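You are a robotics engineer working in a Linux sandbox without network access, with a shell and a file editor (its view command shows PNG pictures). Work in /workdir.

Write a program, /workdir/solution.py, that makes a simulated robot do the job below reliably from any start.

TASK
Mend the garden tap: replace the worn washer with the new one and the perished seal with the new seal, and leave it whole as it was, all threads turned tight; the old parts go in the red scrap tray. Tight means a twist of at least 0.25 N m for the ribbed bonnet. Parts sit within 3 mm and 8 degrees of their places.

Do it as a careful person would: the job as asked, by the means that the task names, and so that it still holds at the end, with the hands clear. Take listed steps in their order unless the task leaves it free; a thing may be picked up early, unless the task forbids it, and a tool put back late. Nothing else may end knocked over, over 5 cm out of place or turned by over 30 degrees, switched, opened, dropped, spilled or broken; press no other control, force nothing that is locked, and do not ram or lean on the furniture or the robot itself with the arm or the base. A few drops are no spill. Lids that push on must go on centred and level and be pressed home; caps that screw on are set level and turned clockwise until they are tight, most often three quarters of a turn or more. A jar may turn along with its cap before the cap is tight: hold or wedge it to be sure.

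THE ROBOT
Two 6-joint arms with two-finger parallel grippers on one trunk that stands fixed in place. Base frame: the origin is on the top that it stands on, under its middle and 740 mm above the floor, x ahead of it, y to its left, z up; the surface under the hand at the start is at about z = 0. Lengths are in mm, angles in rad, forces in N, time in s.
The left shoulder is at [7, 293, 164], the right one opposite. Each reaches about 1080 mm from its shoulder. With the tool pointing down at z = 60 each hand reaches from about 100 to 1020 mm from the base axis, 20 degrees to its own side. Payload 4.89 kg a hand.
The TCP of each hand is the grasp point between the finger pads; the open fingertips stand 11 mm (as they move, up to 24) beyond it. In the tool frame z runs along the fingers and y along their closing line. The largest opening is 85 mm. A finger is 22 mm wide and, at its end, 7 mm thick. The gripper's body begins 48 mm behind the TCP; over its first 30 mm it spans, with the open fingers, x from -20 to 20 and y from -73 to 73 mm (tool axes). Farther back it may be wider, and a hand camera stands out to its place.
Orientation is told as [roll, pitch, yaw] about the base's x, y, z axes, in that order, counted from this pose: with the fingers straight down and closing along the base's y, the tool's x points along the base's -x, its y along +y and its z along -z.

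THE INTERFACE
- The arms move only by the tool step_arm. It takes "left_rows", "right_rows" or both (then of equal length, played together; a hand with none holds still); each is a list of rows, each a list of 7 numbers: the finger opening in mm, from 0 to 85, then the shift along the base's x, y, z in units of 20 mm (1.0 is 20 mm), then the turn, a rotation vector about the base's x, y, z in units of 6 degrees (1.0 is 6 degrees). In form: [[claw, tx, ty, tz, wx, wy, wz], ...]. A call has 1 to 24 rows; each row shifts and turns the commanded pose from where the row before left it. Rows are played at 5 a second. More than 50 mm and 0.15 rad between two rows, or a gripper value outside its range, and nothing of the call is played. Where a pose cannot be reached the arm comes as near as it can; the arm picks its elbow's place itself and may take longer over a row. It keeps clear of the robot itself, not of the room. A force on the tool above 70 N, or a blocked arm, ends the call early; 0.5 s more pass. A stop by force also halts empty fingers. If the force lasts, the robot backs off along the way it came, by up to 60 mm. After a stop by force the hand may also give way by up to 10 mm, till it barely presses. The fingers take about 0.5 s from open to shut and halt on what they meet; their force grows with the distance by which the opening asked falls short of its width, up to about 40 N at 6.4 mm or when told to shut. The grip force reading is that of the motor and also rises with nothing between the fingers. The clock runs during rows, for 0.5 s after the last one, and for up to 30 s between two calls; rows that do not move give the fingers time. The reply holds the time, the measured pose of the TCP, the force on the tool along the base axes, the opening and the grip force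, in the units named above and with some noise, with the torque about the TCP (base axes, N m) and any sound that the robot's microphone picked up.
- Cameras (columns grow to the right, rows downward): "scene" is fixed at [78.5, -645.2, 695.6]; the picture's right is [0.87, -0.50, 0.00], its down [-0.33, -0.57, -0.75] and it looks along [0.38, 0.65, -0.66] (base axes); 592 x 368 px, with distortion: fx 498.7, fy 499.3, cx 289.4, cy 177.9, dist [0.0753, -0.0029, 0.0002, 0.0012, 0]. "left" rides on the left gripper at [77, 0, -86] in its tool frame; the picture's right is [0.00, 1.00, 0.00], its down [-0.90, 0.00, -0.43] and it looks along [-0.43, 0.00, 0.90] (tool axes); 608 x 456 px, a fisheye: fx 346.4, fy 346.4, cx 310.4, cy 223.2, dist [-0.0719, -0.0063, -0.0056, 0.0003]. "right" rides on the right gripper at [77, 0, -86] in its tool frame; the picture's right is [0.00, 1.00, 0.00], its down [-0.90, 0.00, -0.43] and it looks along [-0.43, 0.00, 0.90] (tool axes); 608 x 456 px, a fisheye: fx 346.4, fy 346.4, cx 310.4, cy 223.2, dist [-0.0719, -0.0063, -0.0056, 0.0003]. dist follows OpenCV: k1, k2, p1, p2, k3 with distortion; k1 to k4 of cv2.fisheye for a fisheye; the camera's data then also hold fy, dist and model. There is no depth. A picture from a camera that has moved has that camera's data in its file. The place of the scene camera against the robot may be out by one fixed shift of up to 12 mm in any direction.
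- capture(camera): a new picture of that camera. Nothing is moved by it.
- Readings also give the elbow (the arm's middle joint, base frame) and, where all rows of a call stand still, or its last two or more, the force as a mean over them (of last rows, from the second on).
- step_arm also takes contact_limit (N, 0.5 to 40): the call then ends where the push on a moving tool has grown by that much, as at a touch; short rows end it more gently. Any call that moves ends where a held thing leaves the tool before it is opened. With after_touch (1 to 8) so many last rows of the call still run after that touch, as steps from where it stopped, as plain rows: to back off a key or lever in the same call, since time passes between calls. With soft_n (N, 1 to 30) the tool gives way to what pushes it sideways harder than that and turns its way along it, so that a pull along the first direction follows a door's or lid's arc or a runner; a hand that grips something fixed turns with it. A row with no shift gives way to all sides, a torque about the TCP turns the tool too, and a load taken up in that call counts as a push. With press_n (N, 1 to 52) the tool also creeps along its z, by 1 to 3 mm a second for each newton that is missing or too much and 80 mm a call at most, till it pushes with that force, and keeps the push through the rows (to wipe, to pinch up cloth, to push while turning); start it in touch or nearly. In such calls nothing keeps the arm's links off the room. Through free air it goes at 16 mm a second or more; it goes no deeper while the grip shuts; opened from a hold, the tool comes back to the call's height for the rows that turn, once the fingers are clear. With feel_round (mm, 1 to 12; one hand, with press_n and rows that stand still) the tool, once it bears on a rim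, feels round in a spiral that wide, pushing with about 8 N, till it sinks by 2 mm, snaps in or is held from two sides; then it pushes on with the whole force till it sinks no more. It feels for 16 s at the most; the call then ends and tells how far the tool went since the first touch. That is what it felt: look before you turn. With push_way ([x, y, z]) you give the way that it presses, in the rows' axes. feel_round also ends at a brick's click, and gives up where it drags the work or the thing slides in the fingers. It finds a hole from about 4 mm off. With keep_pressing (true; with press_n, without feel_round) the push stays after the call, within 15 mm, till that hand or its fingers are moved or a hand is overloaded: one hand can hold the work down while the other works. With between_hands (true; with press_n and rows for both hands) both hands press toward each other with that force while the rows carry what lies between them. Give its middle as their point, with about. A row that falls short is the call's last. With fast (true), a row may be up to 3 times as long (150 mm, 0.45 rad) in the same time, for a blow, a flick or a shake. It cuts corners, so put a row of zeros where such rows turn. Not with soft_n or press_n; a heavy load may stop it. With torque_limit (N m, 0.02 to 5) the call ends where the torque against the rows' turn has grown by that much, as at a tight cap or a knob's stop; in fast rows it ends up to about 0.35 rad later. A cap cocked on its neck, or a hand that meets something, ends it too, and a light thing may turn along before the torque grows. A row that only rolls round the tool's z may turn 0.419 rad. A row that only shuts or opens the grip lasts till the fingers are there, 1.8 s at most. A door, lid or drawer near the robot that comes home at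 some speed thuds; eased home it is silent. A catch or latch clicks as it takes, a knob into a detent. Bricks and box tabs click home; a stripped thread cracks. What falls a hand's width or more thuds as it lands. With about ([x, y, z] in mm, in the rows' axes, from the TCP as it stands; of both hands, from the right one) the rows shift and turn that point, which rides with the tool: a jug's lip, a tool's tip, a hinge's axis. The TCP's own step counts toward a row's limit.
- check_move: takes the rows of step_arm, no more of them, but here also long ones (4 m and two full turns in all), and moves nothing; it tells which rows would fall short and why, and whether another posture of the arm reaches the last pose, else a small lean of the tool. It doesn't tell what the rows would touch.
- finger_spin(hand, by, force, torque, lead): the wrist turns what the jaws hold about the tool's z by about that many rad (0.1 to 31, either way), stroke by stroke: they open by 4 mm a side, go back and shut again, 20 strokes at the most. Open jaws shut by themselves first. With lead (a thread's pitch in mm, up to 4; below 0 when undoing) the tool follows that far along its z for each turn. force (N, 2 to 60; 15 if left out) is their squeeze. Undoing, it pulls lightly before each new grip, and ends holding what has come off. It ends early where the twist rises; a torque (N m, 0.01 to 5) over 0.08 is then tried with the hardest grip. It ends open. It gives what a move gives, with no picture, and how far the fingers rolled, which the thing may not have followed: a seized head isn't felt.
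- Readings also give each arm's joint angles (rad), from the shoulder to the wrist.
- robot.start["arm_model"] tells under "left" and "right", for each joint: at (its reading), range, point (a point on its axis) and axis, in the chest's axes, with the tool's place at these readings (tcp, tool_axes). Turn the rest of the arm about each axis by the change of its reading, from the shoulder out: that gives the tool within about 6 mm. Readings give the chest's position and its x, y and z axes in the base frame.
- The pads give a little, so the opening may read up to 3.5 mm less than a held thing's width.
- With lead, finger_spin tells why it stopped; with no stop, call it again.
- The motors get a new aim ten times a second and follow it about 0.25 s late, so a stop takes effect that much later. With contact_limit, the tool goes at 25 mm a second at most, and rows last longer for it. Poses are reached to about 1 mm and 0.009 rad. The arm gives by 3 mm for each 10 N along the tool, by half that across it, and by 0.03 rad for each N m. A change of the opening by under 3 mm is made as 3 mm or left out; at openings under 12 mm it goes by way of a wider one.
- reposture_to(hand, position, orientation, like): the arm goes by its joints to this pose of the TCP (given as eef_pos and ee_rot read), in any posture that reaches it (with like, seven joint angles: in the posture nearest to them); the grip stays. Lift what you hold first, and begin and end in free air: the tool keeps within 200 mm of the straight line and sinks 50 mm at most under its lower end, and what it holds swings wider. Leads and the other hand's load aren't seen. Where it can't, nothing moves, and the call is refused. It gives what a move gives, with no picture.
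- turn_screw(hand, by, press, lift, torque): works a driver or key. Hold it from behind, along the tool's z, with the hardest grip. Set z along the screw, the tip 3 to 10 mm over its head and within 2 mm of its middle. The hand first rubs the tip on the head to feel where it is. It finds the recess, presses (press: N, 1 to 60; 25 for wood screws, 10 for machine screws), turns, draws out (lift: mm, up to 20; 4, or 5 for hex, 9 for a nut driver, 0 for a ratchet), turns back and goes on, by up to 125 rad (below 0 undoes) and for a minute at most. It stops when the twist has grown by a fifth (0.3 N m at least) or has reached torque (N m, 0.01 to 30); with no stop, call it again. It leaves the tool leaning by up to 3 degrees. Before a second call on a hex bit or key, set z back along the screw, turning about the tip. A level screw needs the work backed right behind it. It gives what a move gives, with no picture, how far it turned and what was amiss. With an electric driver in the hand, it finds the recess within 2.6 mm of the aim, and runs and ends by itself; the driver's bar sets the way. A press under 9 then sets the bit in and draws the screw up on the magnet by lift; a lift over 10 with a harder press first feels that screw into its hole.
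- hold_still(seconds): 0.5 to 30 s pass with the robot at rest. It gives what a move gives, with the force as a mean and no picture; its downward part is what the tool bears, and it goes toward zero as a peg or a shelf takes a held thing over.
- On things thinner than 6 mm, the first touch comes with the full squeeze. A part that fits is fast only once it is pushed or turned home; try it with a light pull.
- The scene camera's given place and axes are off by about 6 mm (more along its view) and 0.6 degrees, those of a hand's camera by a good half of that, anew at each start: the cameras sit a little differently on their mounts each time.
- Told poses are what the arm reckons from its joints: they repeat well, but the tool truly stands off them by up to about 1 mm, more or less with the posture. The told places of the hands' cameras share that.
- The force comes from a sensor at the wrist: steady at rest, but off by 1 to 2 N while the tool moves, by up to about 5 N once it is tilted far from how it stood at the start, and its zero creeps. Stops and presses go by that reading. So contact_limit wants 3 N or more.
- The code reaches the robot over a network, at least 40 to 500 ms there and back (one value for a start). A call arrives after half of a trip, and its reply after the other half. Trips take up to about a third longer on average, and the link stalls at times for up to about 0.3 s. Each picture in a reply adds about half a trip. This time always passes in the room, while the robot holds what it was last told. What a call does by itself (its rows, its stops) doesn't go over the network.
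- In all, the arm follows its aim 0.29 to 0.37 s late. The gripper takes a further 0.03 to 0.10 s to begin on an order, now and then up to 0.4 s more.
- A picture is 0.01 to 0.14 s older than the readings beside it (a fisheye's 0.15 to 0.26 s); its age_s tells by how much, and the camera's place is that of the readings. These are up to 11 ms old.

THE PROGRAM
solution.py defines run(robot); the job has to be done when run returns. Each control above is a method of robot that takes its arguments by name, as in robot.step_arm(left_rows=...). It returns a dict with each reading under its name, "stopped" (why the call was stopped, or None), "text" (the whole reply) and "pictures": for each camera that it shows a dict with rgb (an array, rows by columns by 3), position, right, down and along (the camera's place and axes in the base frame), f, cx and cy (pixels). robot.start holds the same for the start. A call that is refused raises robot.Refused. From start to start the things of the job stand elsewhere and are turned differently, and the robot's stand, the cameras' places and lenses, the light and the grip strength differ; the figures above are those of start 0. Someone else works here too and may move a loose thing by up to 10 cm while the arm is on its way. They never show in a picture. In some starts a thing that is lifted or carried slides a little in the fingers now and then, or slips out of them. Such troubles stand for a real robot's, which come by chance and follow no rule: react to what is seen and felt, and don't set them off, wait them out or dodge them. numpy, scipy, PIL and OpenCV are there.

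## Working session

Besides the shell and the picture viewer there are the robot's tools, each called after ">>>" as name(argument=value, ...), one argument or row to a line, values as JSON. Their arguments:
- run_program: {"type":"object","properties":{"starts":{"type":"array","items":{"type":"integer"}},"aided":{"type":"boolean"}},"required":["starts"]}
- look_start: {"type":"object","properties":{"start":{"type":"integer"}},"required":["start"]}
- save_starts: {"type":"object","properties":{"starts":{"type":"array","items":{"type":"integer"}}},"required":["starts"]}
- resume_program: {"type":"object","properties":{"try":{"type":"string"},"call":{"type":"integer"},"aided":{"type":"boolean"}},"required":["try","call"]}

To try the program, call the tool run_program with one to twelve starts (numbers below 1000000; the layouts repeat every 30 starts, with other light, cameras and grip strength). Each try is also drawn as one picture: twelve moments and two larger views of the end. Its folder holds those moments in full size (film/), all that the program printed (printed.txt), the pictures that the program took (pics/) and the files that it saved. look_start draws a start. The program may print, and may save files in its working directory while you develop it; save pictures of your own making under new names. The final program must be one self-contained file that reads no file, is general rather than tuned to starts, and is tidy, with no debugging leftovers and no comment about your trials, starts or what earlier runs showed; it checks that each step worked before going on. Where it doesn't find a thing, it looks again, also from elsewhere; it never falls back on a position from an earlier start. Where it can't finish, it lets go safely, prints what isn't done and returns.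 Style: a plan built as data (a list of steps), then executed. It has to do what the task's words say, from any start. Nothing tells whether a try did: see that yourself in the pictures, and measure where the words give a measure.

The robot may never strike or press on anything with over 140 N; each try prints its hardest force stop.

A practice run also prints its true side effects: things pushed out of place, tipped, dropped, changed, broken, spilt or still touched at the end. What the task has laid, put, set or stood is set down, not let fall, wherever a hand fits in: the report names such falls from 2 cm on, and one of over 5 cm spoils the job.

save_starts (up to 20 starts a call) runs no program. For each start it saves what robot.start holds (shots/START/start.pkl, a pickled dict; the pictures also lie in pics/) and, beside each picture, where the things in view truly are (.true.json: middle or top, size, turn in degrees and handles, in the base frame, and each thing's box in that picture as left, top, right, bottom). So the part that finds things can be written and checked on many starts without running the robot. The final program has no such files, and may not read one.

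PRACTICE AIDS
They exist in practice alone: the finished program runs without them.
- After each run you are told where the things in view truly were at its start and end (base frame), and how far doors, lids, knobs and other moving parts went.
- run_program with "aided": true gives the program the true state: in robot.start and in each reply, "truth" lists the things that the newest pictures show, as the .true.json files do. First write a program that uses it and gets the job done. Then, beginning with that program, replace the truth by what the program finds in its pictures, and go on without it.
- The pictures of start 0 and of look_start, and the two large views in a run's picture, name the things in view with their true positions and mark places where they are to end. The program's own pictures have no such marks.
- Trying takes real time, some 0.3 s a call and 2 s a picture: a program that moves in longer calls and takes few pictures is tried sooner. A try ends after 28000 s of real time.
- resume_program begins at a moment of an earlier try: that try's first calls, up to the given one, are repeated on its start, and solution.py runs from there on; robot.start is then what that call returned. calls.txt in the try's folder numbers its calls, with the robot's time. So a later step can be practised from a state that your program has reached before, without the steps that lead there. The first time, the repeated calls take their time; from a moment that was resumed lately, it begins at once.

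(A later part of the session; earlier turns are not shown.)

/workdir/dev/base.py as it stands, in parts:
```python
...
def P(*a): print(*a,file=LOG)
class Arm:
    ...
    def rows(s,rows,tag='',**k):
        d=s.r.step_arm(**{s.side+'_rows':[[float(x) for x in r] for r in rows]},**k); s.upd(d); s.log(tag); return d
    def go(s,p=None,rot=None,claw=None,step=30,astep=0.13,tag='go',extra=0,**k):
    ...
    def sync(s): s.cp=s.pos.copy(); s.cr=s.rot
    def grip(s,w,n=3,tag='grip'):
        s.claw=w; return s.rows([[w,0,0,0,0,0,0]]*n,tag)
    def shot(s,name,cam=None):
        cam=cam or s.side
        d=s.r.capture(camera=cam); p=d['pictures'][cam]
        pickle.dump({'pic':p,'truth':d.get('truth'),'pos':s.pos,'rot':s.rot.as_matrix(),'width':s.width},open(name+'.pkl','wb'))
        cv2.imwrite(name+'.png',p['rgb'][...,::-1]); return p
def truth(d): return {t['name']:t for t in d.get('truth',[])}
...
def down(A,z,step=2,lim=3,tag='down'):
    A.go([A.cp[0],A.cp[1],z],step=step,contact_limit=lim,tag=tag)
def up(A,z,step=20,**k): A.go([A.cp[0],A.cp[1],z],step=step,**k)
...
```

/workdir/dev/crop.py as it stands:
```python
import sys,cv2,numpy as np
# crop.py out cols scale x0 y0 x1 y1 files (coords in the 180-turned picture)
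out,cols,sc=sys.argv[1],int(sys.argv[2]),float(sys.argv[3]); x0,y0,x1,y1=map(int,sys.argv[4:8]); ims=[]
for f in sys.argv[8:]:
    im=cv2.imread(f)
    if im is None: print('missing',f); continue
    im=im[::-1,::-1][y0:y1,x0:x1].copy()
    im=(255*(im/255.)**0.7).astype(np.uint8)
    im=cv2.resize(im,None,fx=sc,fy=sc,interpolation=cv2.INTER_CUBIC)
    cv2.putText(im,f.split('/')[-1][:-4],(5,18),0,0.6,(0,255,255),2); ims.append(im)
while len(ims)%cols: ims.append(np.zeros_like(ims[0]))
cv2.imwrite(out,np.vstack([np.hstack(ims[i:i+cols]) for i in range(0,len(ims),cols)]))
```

>>> run_program(
  starts=[1,4,12,14,18,22],
  aided=true,
)

```text
start 1: the program ran to its end; ended at 47 s after 31 calls; force stops 0; side effects: none; picture: runs/016_start1/film.png
truly, at the start (base frame, mm): new washer middle [309.0, -267.0, 16.0], turned 117.0 degrees; new seal middle [431.0, -147.0, 21.0], turned -117.0 degrees; brass spindle middle [268.0, -100.0, 125.0], turned -90.0 degrees; ribbed bonnet middle [268.0, -100.0, 110.0], turned -90.0 degrees; blue handwheel middle [268.0, -100.0, 152.0], turned -90.0 degrees; perished seal middle [268.0, -100.0, 90.0], turned -90.0 degrees; tap scrap top [288.0, 150.0, 4.0], turned -90.0 degrees; garden tap leaflet middle [636.0, -38.0, 133.0], turned -95.0 degrees; steel parts dish middle [648.0, -620.0, 21.0], turned -90.0 degrees; single bobbin block middle [431.0, -147.0, 11.0], turned -117.0 degrees
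truly, at the end (base frame, mm): new washer middle [309.0, -267.0, 16.0], turned 117.0 degrees; new seal middle [427.0, -155.0, 21.0], turned -115.0 degrees; ribbed bonnet middle [268.0, -100.0, 110.0], turned -90.0 degrees; blue handwheel middle [268.0, -100.0, 152.0], turned -90.0 degrees; perished seal middle [268.0, -100.0, 90.0], turned -90.0 degrees; tap scrap top [288.0, 150.0, 4.0], turned -90.0 degrees; single bobbin block middle [428.0, -147.0, 11.0], turned -122.0 degrees; garden tap leaflet middle [636.0, -38.0, 133.0], turned -95.0 degrees; red scrap tray middle [288.0, 150.0, 11.0], turned -90.0 degrees

start 4: the program ran to its end; ended at 22 s after 19 calls; force stops 0; side effects: tap seal on the floor; picture: runs/016_start4/film.png
truly, at the start (base frame, mm): new washer middle [242.0, -179.0, 16.0], turned -129.0 degrees; new seal middle [355.0, -220.0, 21.0], turned -68.0 degrees; ribbed bonnet middle [268.0, -50.0, 110.0], turned -90.0 degrees; blue handwheel middle [268.0, -50.0, 152.0], turned -90.0 degrees; perished seal middle [268.0, -50.0, 90.0], turned -90.0 degrees; tap scrap top [288.0, 200.0, 4.0], turned -90.0 degrees; garden tap leaflet middle [596.0, 81.0, 133.0], turned -82.0 degrees; single bobbin block middle [355.0, -220.0, 11.0], turned -68.0 degrees
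truly, at the end (base frame, mm): new washer middle [242.0, -179.0, 16.0], turned -129.0 degrees; new seal middle [-3084.0, -3387.0, -738.0], turned 15.0 degrees; ribbed bonnet middle [268.0, -50.0, 110.0], turned -90.0 degrees; blue handwheel middle [268.0, -50.0, 152.0], turned -90.0 degrees; perished seal middle [268.0, -50.0, 90.0], turned -90.0 degrees; tap scrap top [288.0, 200.0, 4.0], turned -90.0 degrees; single bobbin block middle [375.0, -223.0, 11.0], turned -64.0 degrees; garden tap leaflet middle [596.0, 81.0, 133.0], turned -82.0 degrees; red scrap tray middle [288.0, 200.0, 11.0], turned -90.0 degrees

start 12: the program ran to its end; ended at 51 s after 41 calls; force stops 2, the hardest at 70 N; side effects: none; picture: runs/016_start12/film.png
truly, at the start (base frame, mm): new washer middle [359.0, -17.0, 16.0], turned -109.0 degrees; new seal middle [387.0, -167.0, 21.0], turned -63.0 degrees; brass spindle middle [268.0, 0.0, 125.0], turned -90.0 degrees; ribbed bonnet middle [268.0, 0.0, 110.0], turned -90.0 degrees; blue handwheel middle [268.0, 0.0, 152.0], turned -90.0 degrees; perished seal middle [268.0, 0.0, 90.0], turned -90.0 degrees; tap scrap top [288.0, 250.0, 4.0], turned -90.0 degrees; lid middle [678.0, 480.0, 153.0], turned -90.0 degrees; penetrating oil can middle [678.0, 480.0, 81.0], turned -90.0 degrees; garden tap leaflet middle [598.0, 31.0, 133.0], turned -94.0 degrees; single bobbin block middle [387.0, -167.0, 11.0], turned -63.0 degrees
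truly, at the end (base frame, mm): new washer middle [359.0, -17.0, 16.0], turned -109.0 degrees; new seal middle [383.0, -142.0, 41.0], turned 0.0 degrees; brass spindle middle [268.0, 0.0, 125.0], turned -90.0 degrees; ribbed bonnet middle [268.0, 0.0, 110.0], turned -90.0 degrees; blue handwheel middle [268.0, 0.0, 152.0], turned -90.0 degrees; perished seal middle [268.0, 0.0, 90.0], turned -90.0 degrees; tap scrap top [288.0, 250.0, 4.0], turned -90.0 degrees; single bobbin block middle [383.0, -143.0, 11.0], turned -73.0 degrees; garden tap leaflet middle [598.0, 31.0, 133.0], turned -94.0 degrees; lid middle [678.0, 480.0, 153.0], turned -90.0 degrees; penetrating oil can middle [678.0, 480.0, 81.0], turned -90.0 degrees; red scrap tray middle [288.0, 250.0, 11.0], turned -90.0 degrees

start 14: the program ran to its end; ended at 25 s after 19 calls; force stops 0; side effects: none; picture: runs/016_start14/film.png
truly, at the start (base frame, mm): new washer middle [472.0, -76.0, 16.0], turned 128.0 degrees; new seal middle [305.0, -138.0, 21.0], turned -90.0 degrees; ribbed bonnet middle [268.0, 0.0, 110.0], turned -90.0 degrees; blue handwheel middle [268.0, 0.0, 152.0], turned -90.0 degrees; perished seal middle [268.0, 0.0, 90.0], turned -90.0 degrees; tap scrap top [288.0, 250.0, 4.0], turned -90.0 degrees; garden tap leaflet middle [611.0, -72.0, 133.0], turned -87.0 degrees; lid middle [678.0, 480.0, 153.0], turned -90.0 degrees; penetrating oil can middle [678.0, 480.0, 81.0], turned -90.0 degrees; single bobbin block middle [305.0, -138.0, 11.0], turned -90.0 degrees
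truly, at the end (base frame, mm): new washer middle [472.0, -76.0, 16.0], turned 128.0 degrees; new seal middle [306.0, -151.0, 17.0], turned -122.0 degrees; ribbed bonnet middle [268.0, 0.0, 110.0], turned -90.0 degrees; blue handwheel middle [268.0, 0.0, 152.0], turned -90.0 degrees; perished seal middle [268.0, 0.0, 90.0], turned -90.0 degrees; tap scrap top [288.0, 250.0, 4.0], turned -90.0 degrees; single bobbin block middle [307.0, -131.0, 11.0], turned -92.0 degrees; garden tap leaflet middle [611.0, -72.0, 133.0], turned -87.0 degrees; lid middle [678.0, 480.0, 153.0], turned -90.0 degrees; red scrap tray middle [288.0, 250.0, 11.0], turned -90.0 degrees; penetrating oil can middle [678.0, 480.0, 81.0], turned -90.0 degrees

start 18: the program ran to its end; ended at 79 s after 61 calls; force stops 0; side effects: none; picture: runs/016_start18/film.png
truly, at the start (base frame, mm): new washer middle [108.0, -96.0, 16.0], turned -71.0 degrees; new seal middle [357.0, -189.0, 21.0], turned -102.0 degrees; ribbed bonnet middle [268.0, 0.0, 110.0], turned -90.0 degrees; blue handwheel middle [268.0, 0.0, 152.0], turned -90.0 degrees; perished seal middle [268.0, 0.0, 90.0], turned -90.0 degrees; tap scrap top [288.0, 250.0, 4.0], turned -90.0 degrees; garden tap leaflet middle [544.0, 98.0, 133.0], turned -88.0 degrees; single bobbin block middle [357.0, -189.0, 11.0], turned -102.0 degrees
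truly, at the end (base frame, mm): new washer middle [108.0, -96.0, 16.0], turned -71.0 degrees; new seal middle [360.0, -196.0, 21.0], turned -89.0 degrees; ribbed bonnet middle [268.0, 0.0, 110.0], turned -90.0 degrees; blue handwheel middle [268.0, 0.0, 152.0], turned -90.0 degrees; perished seal middle [268.0, 0.0, 90.0], turned -90.0 degrees; tap scrap top [288.0, 250.0, 4.0], turned -90.0 degrees; single bobbin block middle [360.0, -190.0, 11.0], turned -91.0 degrees; garden tap leaflet middle [544.0, 98.0, 133.0], turned -88.0 degrees; steel parts dish middle [648.0, -520.0, 21.0], turned -90.0 degrees

start 22: the program ran to its end; ended at 32 s after 21 calls; force stops 2, the hardest at 70 N; side effects: none; picture: runs/016_start22/film.png
truly, at the start (base frame, mm): new washer middle [170.0, -126.0, 16.0], turned -101.0 degrees; new seal middle [381.0, -221.0, 21.0], turned -103.0 degrees; ribbed bonnet middle [268.0, -150.0, 110.0], turned -90.0 degrees; blue handwheel middle [268.0, -150.0, 152.0], turned -90.0 degrees; perished seal middle [268.0, -150.0, 90.0], turned -90.0 degrees; tap scrap top [288.0, 100.0, 4.0], turned -90.0 degrees; garden tap leaflet middle [552.0, -155.0, 133.0], turned -90.0 degrees; single bobbin block middle [381.0, -221.0, 11.0], turned -103.0 degrees; red scrap tray middle [288.0, 100.0, 11.0], turned -90.0 degrees
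truly, at the end (base frame, mm): new washer middle [170.0, -126.0, 16.0], turned -101.0 degrees; new seal middle [453.0, -251.0, 14.0], turned -9.0 degrees; ribbed bonnet middle [268.0, -150.0, 110.0], turned -90.0 degrees; blue handwheel middle [268.0, -150.0, 152.0], turned -90.0 degrees; perished seal middle [268.0, -150.0, 90.0], turned -90.0 degrees; tap scrap top [288.0, 100.0, 4.0], turned -90.0 degrees; single bobbin block middle [383.0, -222.0, 11.0], turned -102.0 degrees; garden tap leaflet middle [552.0, -155.0, 133.0], turned -90.0 degrees; red scrap tray middle [288.0, 100.0, 11.0], turned -90.0 degrees
```

```bash
cd /workdir; for f in runs/016*/log.txt; do echo $f; grep -h ^RES $f| sed 's/\.0\([],]\)/\1/g'; done
```

```text
runs/016_start1/log.txt
RES 0 z 40.4 79.5  w 16.8 16.8 gf 39.3 HELD rel [  2.4  -0.2 -21.8] tilt 4 blk moved [-5.  0.] -> after [ 0.  0. 10.] 0
RES 0 z 41.5 80.4  w 16.8 16.8 gf 38.7 HELD rel [ -1.8   0.2 -23.3] tilt 4 blk moved [ 9. -1.] -> after [ 0.  0. 10.] 0
RES 0 z 39.9 79.1  w 17.3 17.3 gf 38.5 HELD rel [  3.6  -0.3 -19.1] tilt 4 blk moved [-7.  0.] -> after [-1. -8. 10.] 18
runs/016_start12/log.txt
RES 2 z 40.8 45.9 in row 4 (right hand): the force on the to w 17.2 17.2 gf 31.1 HELD rel [  2.4   0.7 -22.8] tilt 1 blk moved [-2.  0.] -> after [ 0. -1. 10.] 0
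RES 2 z 40.1 76.7  w 16.8 16.8 gf 31.1 HELD rel [ -0.9  -0.1 -21.4] tilt 0 blk moved [10. 24.] -> after [ 0.  0. 10.] 0
RES 2 z 40.2 76.8  w 16.8 16.8 gf 31.3 HELD rel [  0.6   0.3 -16.6] tilt 1 blk moved [-17.   2.] -> after [ 0.  0. 10.] 0
RES 2 z 41.4 45.1 in row 4 (right hand): the force on the to w 3.2 3.2 gf 25.7 HELD rel [-4.3 -0.5 23. ] tilt 91 blk moved [ 5. -1.] -> after [ 0.  1. 30.] 90
runs/016_start14/log.txt
RES 3 z 41.4 79.8  w 17.3 17.3 gf 42.0 HELD rel [  0.    0.  -23.7] tilt 3 blk moved [  1. -10.] -> after [ 0.  0. 10.] 0
RES 3 z 41.7 80.8 in row 10 (right hand): the held thing lef w 0.0 0.0 gf 28.3 lost rel [ -0.2 -17.  -62.6] tilt 32 blk moved [ 1. 17.] -> after [ -1. -20.   6.] 32
runs/016_start18/log.txt
RES 4 z 40.7 69.9  w 17.6 17.6 gf 30.2 HELD rel [  0.   -0.1 -23.2] tilt 1 blk moved [ 0. -9.] -> after [ 0.  0. 10.] 0
RES 4 z 40.9 70.0  w 17.6 17.6 gf 30.0 HELD rel [  2.1   0.4 -21.9] tilt 2 blk moved [1. 8.] -> after [ 0.  0. 10.] 0
RES 4 z 40.2 69.3  w 17.2 17.2 gf 29.9 HELD rel [ -2.9   0.2 -17.8] tilt 14 blk moved [ 1. -7.] -> after [-1. -2. 10.] 0
RES 4 z 40.9 69.7  w 16.8 16.8 gf 29.9 HELD rel [  0.9   0.3 -21.7] tilt 2 blk moved [1. 7.] -> after [ 0.  0. 10.] 0
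RES 4 z 41.1 70.0  w 16.8 16.8 gf 29.6 HELD rel [  0.7  -0.2 -23.3] tilt 1 blk moved [ 1. -8.] -> after [ 0.  0. 10.] 0
RES 4 z 40.9 69.5  w 16.8 16.8 gf 30.0 HELD rel [ -0.2  -0.3 -20.9] tilt 6 blk moved [ 0. 10.] -> after [ 0. -6. 10.] 14
runs/016_start22/log.txt
RES 5 z 41.0 45.8 in row 4 (right hand): the force on the to w 17.2 17.2 gf 40.4 HELD rel [  1.7   0.1 -19.3] tilt 11 blk moved [ 1. -8.] -> after [ 0.  1. 10.] 0
RES 5 z 40.7 46.0 in row 4 (right hand): the force on the to w 3.2 3.2 gf 36.2 HELD rel [13.  -0.2  1.8] tilt 89 blk moved [1. 6.] -> after [ 70. -29.   3.] 44
runs/016_start4/log.txt
RES 1 z 40.7 70.1  w 16.8 16.8 gf 38.3 HELD rel [  4.4   0.1 -21.5] tilt 3 blk moved [-3.  0.] -> after [ 1.  0. 10.] 0
RES 1 z 40.9 69.3 in row 5 (right hand): the held thing left w 0.0 0.0 gf 31.1 lost rel [-3367.1 -2939.6  -800.4] tilt 91 blk moved [22. -3.] -> after [-3459. -3164.  -749.] 180
```

```bash
cd /workdir && grep -h "heard" runs/0*/printed.txt | sort | uniq -c | cut -c1-200; for r in 009 010; do echo == $r; sed -e 's/rot \[[^]]*\]//' -e 's/T \[[^]]*\]//' -e 's/stop None//' -e 's/right t//' runs/${r}_start0/printed.txt | cut -c1-130 | head -24; done
```

```text
      1       ['heard: pop']
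== 009
go  393.0 pos [267.3 -50.4 103.7]  F [ 0.  -0.8 -0.1]  w 50.4 gf 0.1 
grip  395.0 pos [268.  -50.5 104.1]  F [ 0.9 -0.6  1.5]  w 36.4 gf 40.1 
go  396.8 pos [268.1 -50.5 104.1]  F [ 1.   0.  -6.2]  w 36.4 gf 39.6 
   TRUTH [('perished seal', [268.0, -50.0, 90.0], -90.0, 0, [88.0, 92.0])]
go  398.7 pos [268.  -50.6 104.4]  F [  0.9   0.2 -13. ]  w 36.4 gf 39.8 
   TRUTH [('perished seal', [268.0, -50.0, 90.0], -90.0, 0, [88.0, 92.0])]
go  400.7 pos [268.1 -50.6 104.6]  F [  3.7   2.8 -25.9]  w 36.4 gf 39.7 
   TRUTH [('perished seal', [268.0, -50.0, 90.0], -90.0, 0, [89.0, 92.0])]
go  402.8 pos [268.2 -50.5 104.8]  F [  8.1   7.  -44.9]  w 36.8 gf 40.2 
   TRUTH [('perished seal', [268.0, -50.0, 90.0], -90.0, 0, [89.0, 92.0])]
go  405.0 pos [268.2 -50.7 106.6]  F [ 11.5   9.  -58. ]  w 36.8 gf 39.8 
   TRUTH [('perished seal', [269.0, -50.0, 104.0], -90.0, 0, [102.0, 106.0])]
go  406.4 pos [267.6 -50.2 128.5]  F [-0.5 -0.5 -1.2]  w 0.0 gf 28.4 stop stopped in row 1 (right hand): the held thing left the t
      ['stopped in row 1 (right hand): the held thing left the tool; the commanded pose is now the measured one']
   TRUTH [('perished seal', [270.0, -50.0, 98.0], -85.0, 28, [87.0, 110.0])]
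go  409.1 pos [267.1 -50.5 179.8]  F [ 0.1 -0.7 -1.1]  w 0.0 gf 28.4 
go  413.5 pos [288.3 175.  179.9]  F [-0.1 -0.7 -0.4]  w 0.0 gf 28.5 
   TRUTH [('perished seal', [270.0, -50.0, 98.0], -85.0, 28, [87.0, 110.0])]
go  416.7 pos [288.5 174.8  40.1]  F [ 0.2 -0.5 -0.4]  w 0.0 gf 28.4 
down  419.3 pos [288.6 174.5  28.1]  F [ 0.  -0.2  0.3]  w 0.0 gf 30.0 stop stopped in row 9 (right hand): the force on the tool c
      ["stopped in row 9 (right hand): the force on the tool changed by as much as was asked; the commanded pose now lies on the r
grip  421.4 pos [288.5 174.6  28. ]  F [ 0.   0.3 -0.3]  w 44.8 gf 0.0 
go  423.4 pos [288.3 174.5 120.2]  F [-0.2 -0.9 -0.2]  w 44.8 gf 0.1 
   TRUTH [('worn washer', [288.0, 226.0, 20.0], -1.0, 0, [4.0, 37.0]), ('perished seal', [270.0, -50.0, 98.0], -85.0, 28, [87.0, 1
== 010
go  393.0 pos [268.7 -50.1 112.1]  F [ 0.3 -0.8 -0.4]  w 50.4 gf 0.0 
grip  394.6 pos [268.8 -50.  112.1]  F [ 0.4 -0.5 -0.6]  w 42.3 gf 0.1 
grip  396.3 pos [268.8 -50.  112. ]  F [ 0.  -0.5 -0.8]  w 39.2 gf 0.0 
grip  398.5 pos [268.8 -50.  112.2]  F [-0.1 -1.3 -0.1]  w 36.8 gf 1.4 
grip  400.9 pos [268.9 -49.8 114.6]  F [ 1.2 -1.2  7.7]  w 31.8 gf 1.2 
go  402.8 pos [268.4 -49.9 114.7]  F [ 0.9 -0.8  2.3]  w 31.5 gf 0.9 
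   TRUTH [('perished seal', [267.0, -50.0, 90.0], -90.0, 0, [88.0, 92.0])]
go  405.2 pos [268.3 -50.1 116.4]  F [-0.3  0.2 -0.8]  w 31.5 gf 0.0 
   TRUTH [('perished seal', [267.0, -50.0, 90.0], -90.0, 0, [88.0, 92.0])]
go  407.8 pos [268.4 -50.3 120.4]  F [ 0.   0.  -0.7]  w 31.5 gf 0.0 
   TRUTH [('perished seal', [267.0, -50.0, 90.0], -90.0, 0, [88.0, 92.0])]
go  410.5 pos [268.1 -50.2 125.8]  F [-0.3 -1.1 -1.4]  w 31.5 gf 0.0 
   TRUTH [('perished seal', [267.0, -50.0, 90.0], -90.0, 0, [88.0, 92.0])]
go  413.1 pos [268.4 -50.2 131.8]  F [ 0.6  0.2 -1.2]  w 31.5 gf 0.2 
   TRUTH [('perished seal', [267.0, -50.0, 90.0], -90.0, 0, [88.0, 92.0])]
go  415.9 pos [268.2 -50.  139.6]  F [ 0.2 -0.2 -0.8]  w 31.5 gf 0.0 
   TRUTH [('perished seal', [267.0, -50.0, 90.0], -90.0, 0, [88.0, 92.0])]
grip  418.9 pos [268.2 -50.  139.5]  F [ 0.  -0.5 -1.3]  w 50.8 gf 0.1 
go  420.5 pos [268.2 -50.1 189.6]  F [-0.8 -0.5 -0.7]  w 50.8 gf 0.1 
go  424.2 pos [ 307.  -208.6  189.2]  F [ 0.  -0.4 -1.6]  w 50.8 gf 0.1 
go  426.2 pos [ 306.7 -209.2   43.6]  F [ 0.6 -1.1 -0.6]  w 50.4 gf 0.2 
grip  427.9 pos [ 306.6 -209.2   43.6]  F [ 1.1 -0.9 -0.3]  w 42.3 gf 0.0 
grip  429.5 pos [ 306.7 -209.2   43.6]  F [ 0.7 -1.1 -0.1]  w 39.5 gf 0.1 
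grip  431.8 pos [ 306.5 -209.2   44.5]  F [ 0.3 -0.7  2.3]  w 36.4 gf 0.0 
```

```bash
cd /workdir && grep -n "110\.[0-9]\]" runs/0{08,09,10}_start0/printed.txt | cut -c1-100; n=$(grep -n "110\.4\]" runs/008_start0/printed.txt | head -1 | cut -d: -f1); sed -n "$n,+14p" runs/008_start0/printed.txt | sed -e 's/rot \[[^]]*\]//' -e 's/T \[[^]]*\]//' -e 's/stop None//' -e 's/right t//' | cut -c1-130; python3 dev/crop.py v/a.png 3 3 200 100 400 280 runs/008_start0/{d8,e36,e33,e1,e2,e3}.png
```

```text
runs/008_start0/printed.txt:8:go right t 330.3 pos [ 220.4 -240.5  110.2] rot [-0.002, -0.005, -0.00
runs/008_start0/printed.txt:36:go right t 387.4 pos [268.1 -50.3 110.6] rot [0.0, 0.003, -1.567] F [
runs/008_start0/printed.txt:37:fine right t 388.7 pos [268.  -48.9 110.6] rot [0.002, 0.003, -1.567]
runs/008_start0/printed.txt:38:fine right t 389.9 pos [268.4 -50.7 110.4] rot [0.0, 0.003, -1.567] F
runs/008_start0/printed.txt:39:fine right t 391.2 pos [267.5 -50.  110.4] rot [0.0, 0.003, -1.567] F
runs/008_start0/printed.txt:40:grip right t 393.7 pos [267.5 -50.  110.4] rot [0.0, 0.003, -1.567] F
runs/008_start0/printed.txt:41:grip right t 396.1 pos [267.5 -50.  110.4] rot [0.0, 0.003, -1.567] F
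runs/008_start0/printed.txt:42:grip right t 398.4 pos [267.6 -50.  110.4] rot [0.002, 0.003, -1.567]
runs/009_start0/printed.txt:15:   TRUTH [('perished seal', [270.0, -50.0, 98.0], -85.0, 28, [87.0, 1
runs/009_start0/printed.txt:18:   TRUTH [('perished seal', [270.0, -50.0, 98.0], -85.0, 28, [87.0, 1
runs/009_start0/printed.txt:24:   TRUTH [('worn washer', [288.0, 226.0, 20.0], -1.0, 0, [4.0, 37.0])
fine  389.9 pos [268.4 -50.7 110.4]  F [ 0.  -1.  -0.7]  w 50.4 gf 0.0 
fine  391.2 pos [267.5 -50.  110.4]  F [-0.3 -0.3 -0.2]  w 50.4 gf 0.1 
grip  393.7 pos [267.5 -50.  110.4]  F [-0.5 -0.5 -0.2]  w 40.2 gf 0.0 
grip  396.1 pos [267.5 -50.  110.4]  F [-0.4 -0.7  0. ]  w 36.8 gf 1.6 
grip  398.4 pos [267.6 -50.  110.4]  F [-0.1 -0.5  0.2]  w 36.8 gf 17.5 
go  401.7 pos [267.9 -50.1 125.8]  F [ 1.4 -0.9 -0.1]  w 31.8 gf 0.9 stop stopped in row 8 (right hand): the held thing left the t
      ['stopped in row 8 (right hand): the held thing left the tool; the commanded pose is now the measured one']
   TRUTH [('perished seal', [266.0, -51.0, 102.0], -89.0, 6, [98.0, 106.0])]
go  404.5 pos [267.9 -50.1 180.2]  F [-0.1 -0.6 -0.7]  w 31.5 gf 0.0 
go  408.8 pos [287.3 175.  180.1]  F [ 0.3 -0.1 -0.7]  w 31.5 gf 0.0 
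go  410.8 pos [287.1 174.3  40. ]  F [-0.4  0.  -0.7]  w 31.5 gf 0.0 
down  413.4 pos [287.  174.8  27.6]  F [ 0.5 -0.1  0.4]  w 31.5 gf 0.2 stop stopped in row 9 (right hand): the force on the tool c
      ["stopped in row 9 (right hand): the force on the tool changed by as much as was asked; the commanded pose now lies on the r
grip  415.3 pos [287.  174.8  27.6]  F [ 0.7  0.4 -0.3]  w 44.8 gf 0.1 
go  417.3 pos [287.  174.8 119.8]  F [ 0.4 -0.5 -1. ]  w 44.8 gf 0.1 
```

View /workdir/v/a.png

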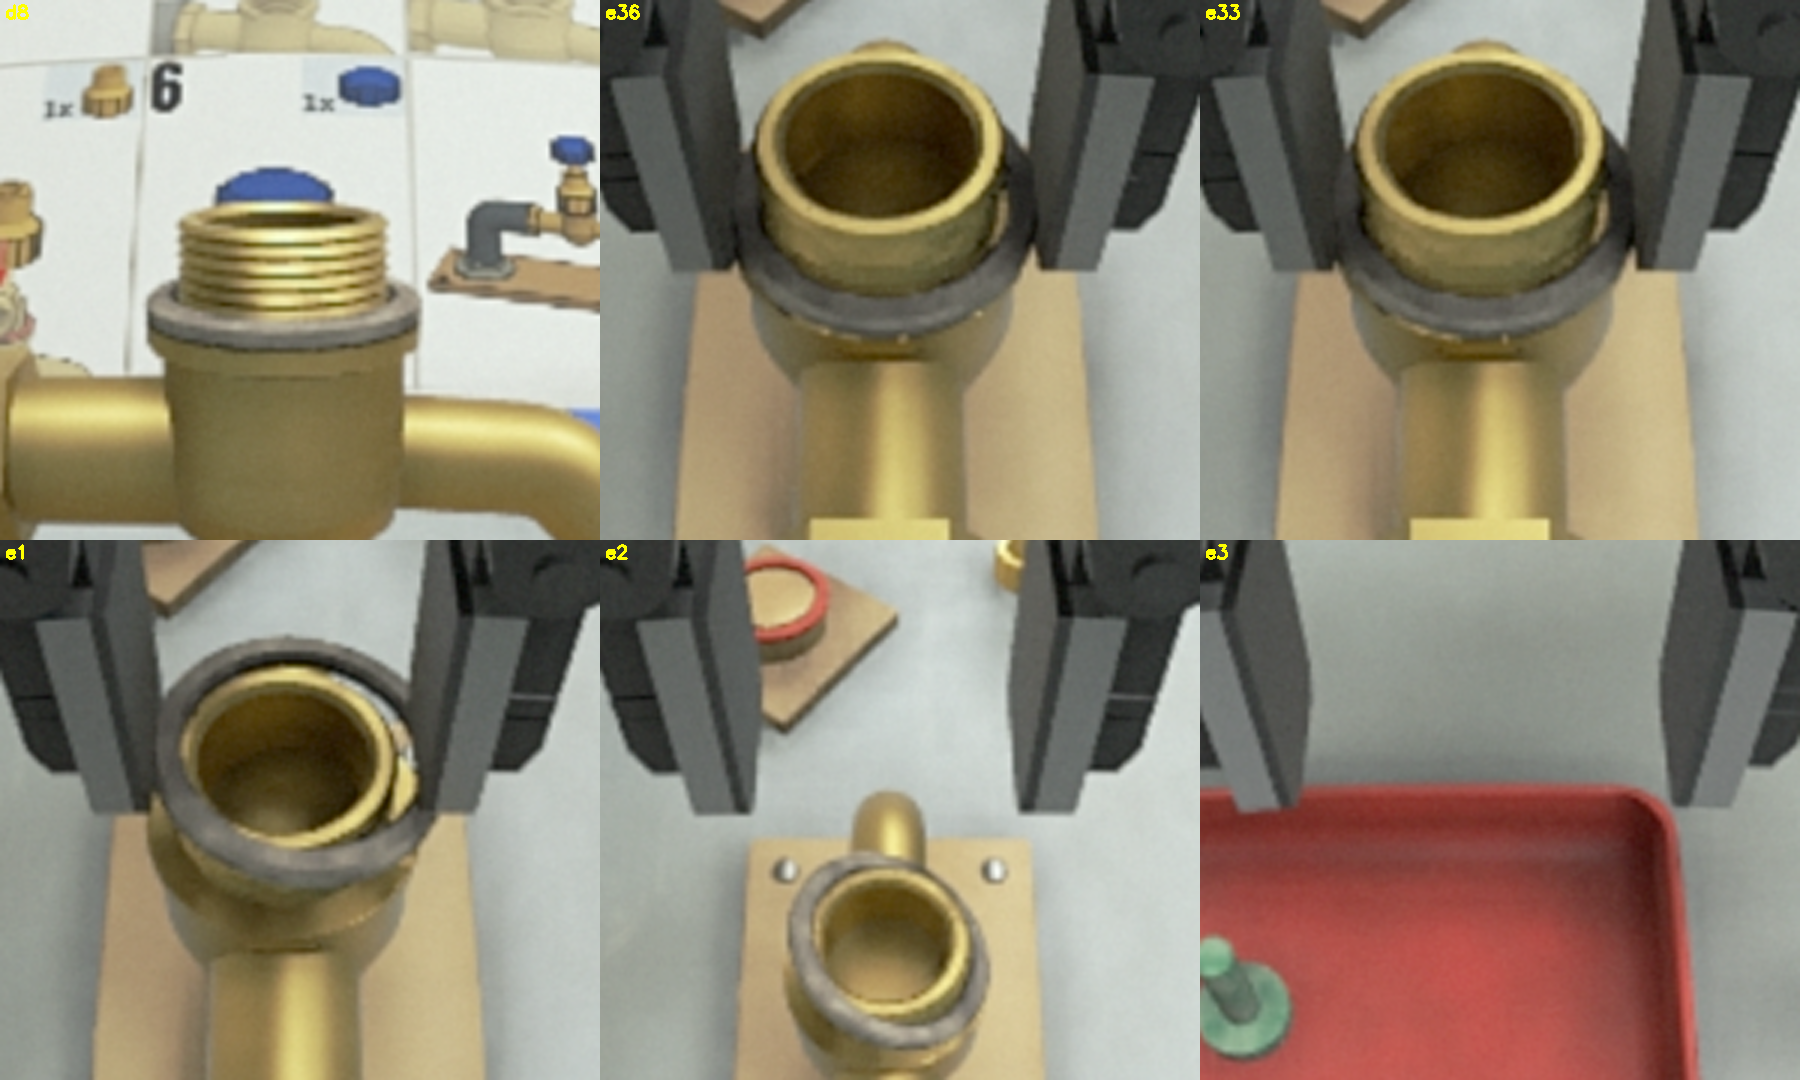

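```bash
cd /workdir && cat > dev/e13.py <<'E'
def st(robot,A,tag,shot=None):
    if shot:
        A.shot(shot); T={t['name']:t for t in pickle.load(open(shot+'.pkl','rb'))['truth']}
    else: T=truth(robot.capture(camera='right'))
    r=T.get('new seal',{}); b=T.get('single bobbin block',{})
    P('ST',tag,A.pos,'F',A.force[2],'w',A.width,'gf',A.last['right_finger_force'],'ring',r.get('centre'),r.get('tilt'),'blk',b.get('centre'),(A.last['stopped'] or '')[30:50]); return r
def run(robot):
    T=truth(robot.start); c=np.array(T['new seal']['centre'])
    k0={431:0,355:1,387:2,305:3,357:4,381:5}[int(c[0])]
    A=Arm(robot,'right'); A.claw=18
    A.go([c[0],c[1],330],step=45)
    for k in range(2):
        A.go([c[0],c[1]-14,52],claw=17,step=45); down(A,42,1); st(robot,A,'touch',f't{k}')
        A.grip([6,0,4][k0%3],3); st(robot,A,'grip',f'g{k}')
        up(A,56,3); r=st(robot,A,'lift',f'l{k}'); c=np.array(r['centre'])
        if c[2]>27: break
    else:
        A.go([c[0],c[1],60],claw=48); A.go([c[0],c[1],40.5]); A.grip(40,2)
        A.rows([[0,0,0,0,0,0,0],[0,0,0,5,0,0,0],[0,0,0,0,0,0,0]],'pick',fast=True); A.claw=0; A.sync()
    A.go([c[0]-10,c[1]-85,60]); A.go([c[0]-10,c[1]-85,33]); st(robot,A,'carried','car'); down(A,20,1); st(robot,A,'down')
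    A.grip(A.width+4,2); A.grip(A.width+4,2)
    if A.width>22: A.grip(44,2)
    up(A,50); r=st(robot,A,'free','free'); c=r['centre']
    if r['tilt']>3: return
    A.go([c[0],c[1],30],claw=44); down(A,18,1); up(A,A.pos[2]+1.5)
    if k0<3:
        for w in (40,35,31.5,28): A.grip(w,3); st(robot,A,f'close{w}')
        up(A,40,5); st(robot,A,'lift','x')
    else:
        A.grip(0); st(robot,A,'shut'); up(A,40,5); st(robot,A,'lift','x')
E
cat dev/base.py dev/e13.py > solution.py
```

```text
(no output)
```

>>> run_program(
  starts=[1,4,12,14,18,22],
  aided=true,
)

```text
start 1: the program ran to its end; ended at 56 s after 42 calls; force stops 0; side effects: none; picture: runs/017_start1/film.png
truly, at the start (base frame, mm): new washer middle [309.0, -267.0, 16.0], turned 117.0 degrees; new seal middle [431.0, -147.0, 21.0], turned -117.0 degrees; brass spindle middle [268.0, -100.0, 125.0], turned -90.0 degrees; ribbed bonnet middle [268.0, -100.0, 110.0], turned -90.0 degrees; blue handwheel middle [268.0, -100.0, 152.0], turned -90.0 degrees; perished seal middle [268.0, -100.0, 90.0], turned -90.0 degrees; tap scrap top [288.0, 150.0, 4.0], turned -90.0 degrees; garden tap leaflet middle [636.0, -38.0, 133.0], turned -95.0 degrees; steel parts dish middle [648.0, -620.0, 21.0], turned -90.0 degrees; single bobbin block middle [431.0, -147.0, 11.0], turned -117.0 degrees
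truly, at the end (base frame, mm): new washer middle [309.0, -267.0, 16.0], turned 117.0 degrees; new seal middle [425.0, -231.0, 2.0], turned -120.0 degrees; ribbed bonnet middle [268.0, -100.0, 110.0], turned -90.0 degrees; blue handwheel middle [268.0, -100.0, 152.0], turned -90.0 degrees; perished seal middle [268.0, -100.0, 90.0], turned -90.0 degrees; tap scrap top [288.0, 150.0, 4.0], turned -90.0 degrees; single bobbin block middle [431.0, -147.0, 11.0], turned -117.0 degrees; garden tap leaflet middle [636.0, -38.0, 133.0], turned -95.0 degrees; red scrap tray middle [288.0, 150.0, 11.0], turned -90.0 degrees; steel parts dish middle [648.0, -620.0, 21.0], turned -90.0 degrees

start 4: the program ran to its end; ended at 46 s after 42 calls; force stops 0; side effects: none; picture: runs/017_start4/film.png
truly, at the start (base frame, mm): new washer middle [242.0, -179.0, 16.0], turned -129.0 degrees; new seal middle [355.0, -220.0, 21.0], turned -68.0 degrees; ribbed bonnet middle [268.0, -50.0, 110.0], turned -90.0 degrees; blue handwheel middle [268.0, -50.0, 152.0], turned -90.0 degrees; perished seal middle [268.0, -50.0, 90.0], turned -90.0 degrees; tap scrap top [288.0, 200.0, 4.0], turned -90.0 degrees; garden tap leaflet middle [596.0, 81.0, 133.0], turned -82.0 degrees; single bobbin block middle [355.0, -220.0, 11.0], turned -68.0 degrees
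truly, at the end (base frame, mm): new washer middle [242.0, -179.0, 16.0], turned -129.0 degrees; new seal middle [346.0, -303.0, 2.0], turned -60.0 degrees; ribbed bonnet middle [268.0, -50.0, 110.0], turned -90.0 degrees; blue handwheel middle [268.0, -50.0, 152.0], turned -90.0 degrees; perished seal middle [268.0, -50.0, 90.0], turned -90.0 degrees; tap scrap top [288.0, 200.0, 4.0], turned -90.0 degrees; single bobbin block middle [357.0, -218.0, 11.0], turned -67.0 degrees; garden tap leaflet middle [596.0, 81.0, 133.0], turned -82.0 degrees; steel parts dish middle [648.0, -570.0, 21.0], turned -90.0 degrees

start 12: the program ran to its end; ended at 49 s after 41 calls; force stops 0; side effects: none; picture: runs/017_start12/film.png
truly, at the start (base frame, mm): new washer middle [359.0, -17.0, 16.0], turned -109.0 degrees; new seal middle [387.0, -167.0, 21.0], turned -63.0 degrees; brass spindle middle [268.0, 0.0, 125.0], turned -90.0 degrees; ribbed bonnet middle [268.0, 0.0, 110.0], turned -90.0 degrees; blue handwheel middle [268.0, 0.0, 152.0], turned -90.0 degrees; perished seal middle [268.0, 0.0, 90.0], turned -90.0 degrees; tap scrap top [288.0, 250.0, 4.0], turned -90.0 degrees; lid middle [678.0, 480.0, 153.0], turned -90.0 degrees; penetrating oil can middle [678.0, 480.0, 81.0], turned -90.0 degrees; garden tap leaflet middle [598.0, 31.0, 133.0], turned -94.0 degrees; single bobbin block middle [387.0, -167.0, 11.0], turned -63.0 degrees
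truly, at the end (base frame, mm): new washer middle [359.0, -17.0, 16.0], turned -109.0 degrees; new seal middle [393.0, -121.0, 21.0], turned -58.0 degrees; brass spindle middle [268.0, 0.0, 125.0], turned -90.0 degrees; ribbed bonnet middle [268.0, 0.0, 110.0], turned -90.0 degrees; blue handwheel middle [268.0, 0.0, 152.0], turned -90.0 degrees; perished seal middle [268.0, 0.0, 90.0], turned -90.0 degrees; tap scrap top [288.0, 250.0, 4.0], turned -90.0 degrees; single bobbin block middle [393.0, -122.0, 11.0], turned -60.0 degrees; garden tap leaflet middle [598.0, 31.0, 133.0], turned -94.0 degrees; lid middle [678.0, 480.0, 153.0], turned -90.0 degrees; penetrating oil can middle [678.0, 480.0, 81.0], turned -90.0 degrees; red scrap tray middle [288.0, 250.0, 11.0], turned -90.0 degrees; steel parts dish middle [648.0, -520.0, 21.0], turned -90.0 degrees

start 14: the program ran to its end; ended at 43 s after 36 calls; force stops 0; side effects: tap seal is still touched; picture: runs/017_start14/film.png
truly, at the start (base frame, mm): new washer middle [472.0, -76.0, 16.0], turned 128.0 degrees; new seal middle [305.0, -138.0, 21.0], turned -90.0 degrees; ribbed bonnet middle [268.0, 0.0, 110.0], turned -90.0 degrees; blue handwheel middle [268.0, 0.0, 152.0], turned -90.0 degrees; perished seal middle [268.0, 0.0, 90.0], turned -90.0 degrees; tap scrap top [288.0, 250.0, 4.0], turned -90.0 degrees; garden tap leaflet middle [611.0, -72.0, 133.0], turned -87.0 degrees; lid middle [678.0, 480.0, 153.0], turned -90.0 degrees; penetrating oil can middle [678.0, 480.0, 81.0], turned -90.0 degrees; single bobbin block middle [305.0, -138.0, 11.0], turned -90.0 degrees
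truly, at the end (base frame, mm): new washer middle [472.0, -76.0, 16.0], turned 128.0 degrees; new seal middle [295.0, -221.0, 17.0], turned -90.0 degrees; ribbed bonnet middle [268.0, 0.0, 110.0], turned -90.0 degrees; blue handwheel middle [268.0, 0.0, 152.0], turned -90.0 degrees; perished seal middle [268.0, 0.0, 90.0], turned -90.0 degrees; tap scrap top [288.0, 250.0, 4.0], turned -90.0 degrees; single bobbin block middle [305.0, -137.0, 11.0], turned -88.0 degrees; garden tap leaflet middle [611.0, -72.0, 133.0], turned -87.0 degrees; lid middle [678.0, 480.0, 153.0], turned -90.0 degrees; penetrating oil can middle [678.0, 480.0, 81.0], turned -90.0 degrees

start 18: the program ran to its end; ended at 44 s after 36 calls; force stops 0; side effects: tap seal is still touched; picture: runs/017_start18/film.png
truly, at the start (base frame, mm): new washer middle [108.0, -96.0, 16.0], turned -71.0 degrees; new seal middle [357.0, -189.0, 21.0], turned -102.0 degrees; ribbed bonnet middle [268.0, 0.0, 110.0], turned -90.0 degrees; blue handwheel middle [268.0, 0.0, 152.0], turned -90.0 degrees; perished seal middle [268.0, 0.0, 90.0], turned -90.0 degrees; tap scrap top [288.0, 250.0, 4.0], turned -90.0 degrees; garden tap leaflet middle [544.0, 98.0, 133.0], turned -88.0 degrees; single bobbin block middle [357.0, -189.0, 11.0], turned -102.0 degrees
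truly, at the end (base frame, mm): new washer middle [108.0, -96.0, 16.0], turned -71.0 degrees; new seal middle [348.0, -270.0, 18.0], turned -100.0 degrees; ribbed bonnet middle [268.0, 0.0, 110.0], turned -90.0 degrees; blue handwheel middle [268.0, 0.0, 152.0], turned -90.0 degrees; perished seal middle [268.0, 0.0, 90.0], turned -90.0 degrees; tap scrap top [288.0, 250.0, 4.0], turned -90.0 degrees; single bobbin block middle [358.0, -185.0, 11.0], turned -100.0 degrees; garden tap leaflet middle [544.0, 98.0, 133.0], turned -88.0 degrees; steel parts dish middle [648.0, -520.0, 21.0], turned -90.0 degrees

start 22: the program ran to its end; ended at 40 s after 28 calls; force stops 1, the hardest at 70 N; side effects: none; picture: runs/017_start22/film.png
truly, at the start (base frame, mm): new washer middle [170.0, -126.0, 16.0], turned -101.0 degrees; new seal middle [381.0, -221.0, 21.0], turned -103.0 degrees; ribbed bonnet middle [268.0, -150.0, 110.0], turned -90.0 degrees; blue handwheel middle [268.0, -150.0, 152.0], turned -90.0 degrees; perished seal middle [268.0, -150.0, 90.0], turned -90.0 degrees; tap scrap top [288.0, 100.0, 4.0], turned -90.0 degrees; garden tap leaflet middle [552.0, -155.0, 133.0], turned -90.0 degrees; single bobbin block middle [381.0, -221.0, 11.0], turned -103.0 degrees; red scrap tray middle [288.0, 100.0, 11.0], turned -90.0 degrees
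truly, at the end (base frame, mm): new washer middle [170.0, -126.0, 16.0], turned -101.0 degrees; new seal middle [367.0, -307.0, 19.0], turned 180.0 degrees; ribbed bonnet middle [268.0, -150.0, 110.0], turned -90.0 degrees; blue handwheel middle [268.0, -150.0, 152.0], turned -90.0 degrees; perished seal middle [268.0, -150.0, 90.0], turned -90.0 degrees; tap scrap top [288.0, 100.0, 4.0], turned -90.0 degrees; single bobbin block middle [379.0, -247.0, 11.0], turned -101.0 degrees; garden tap leaflet middle [552.0, -155.0, 133.0], turned -90.0 degrees; red scrap tray middle [288.0, 100.0, 11.0], turned -90.0 degrees
```

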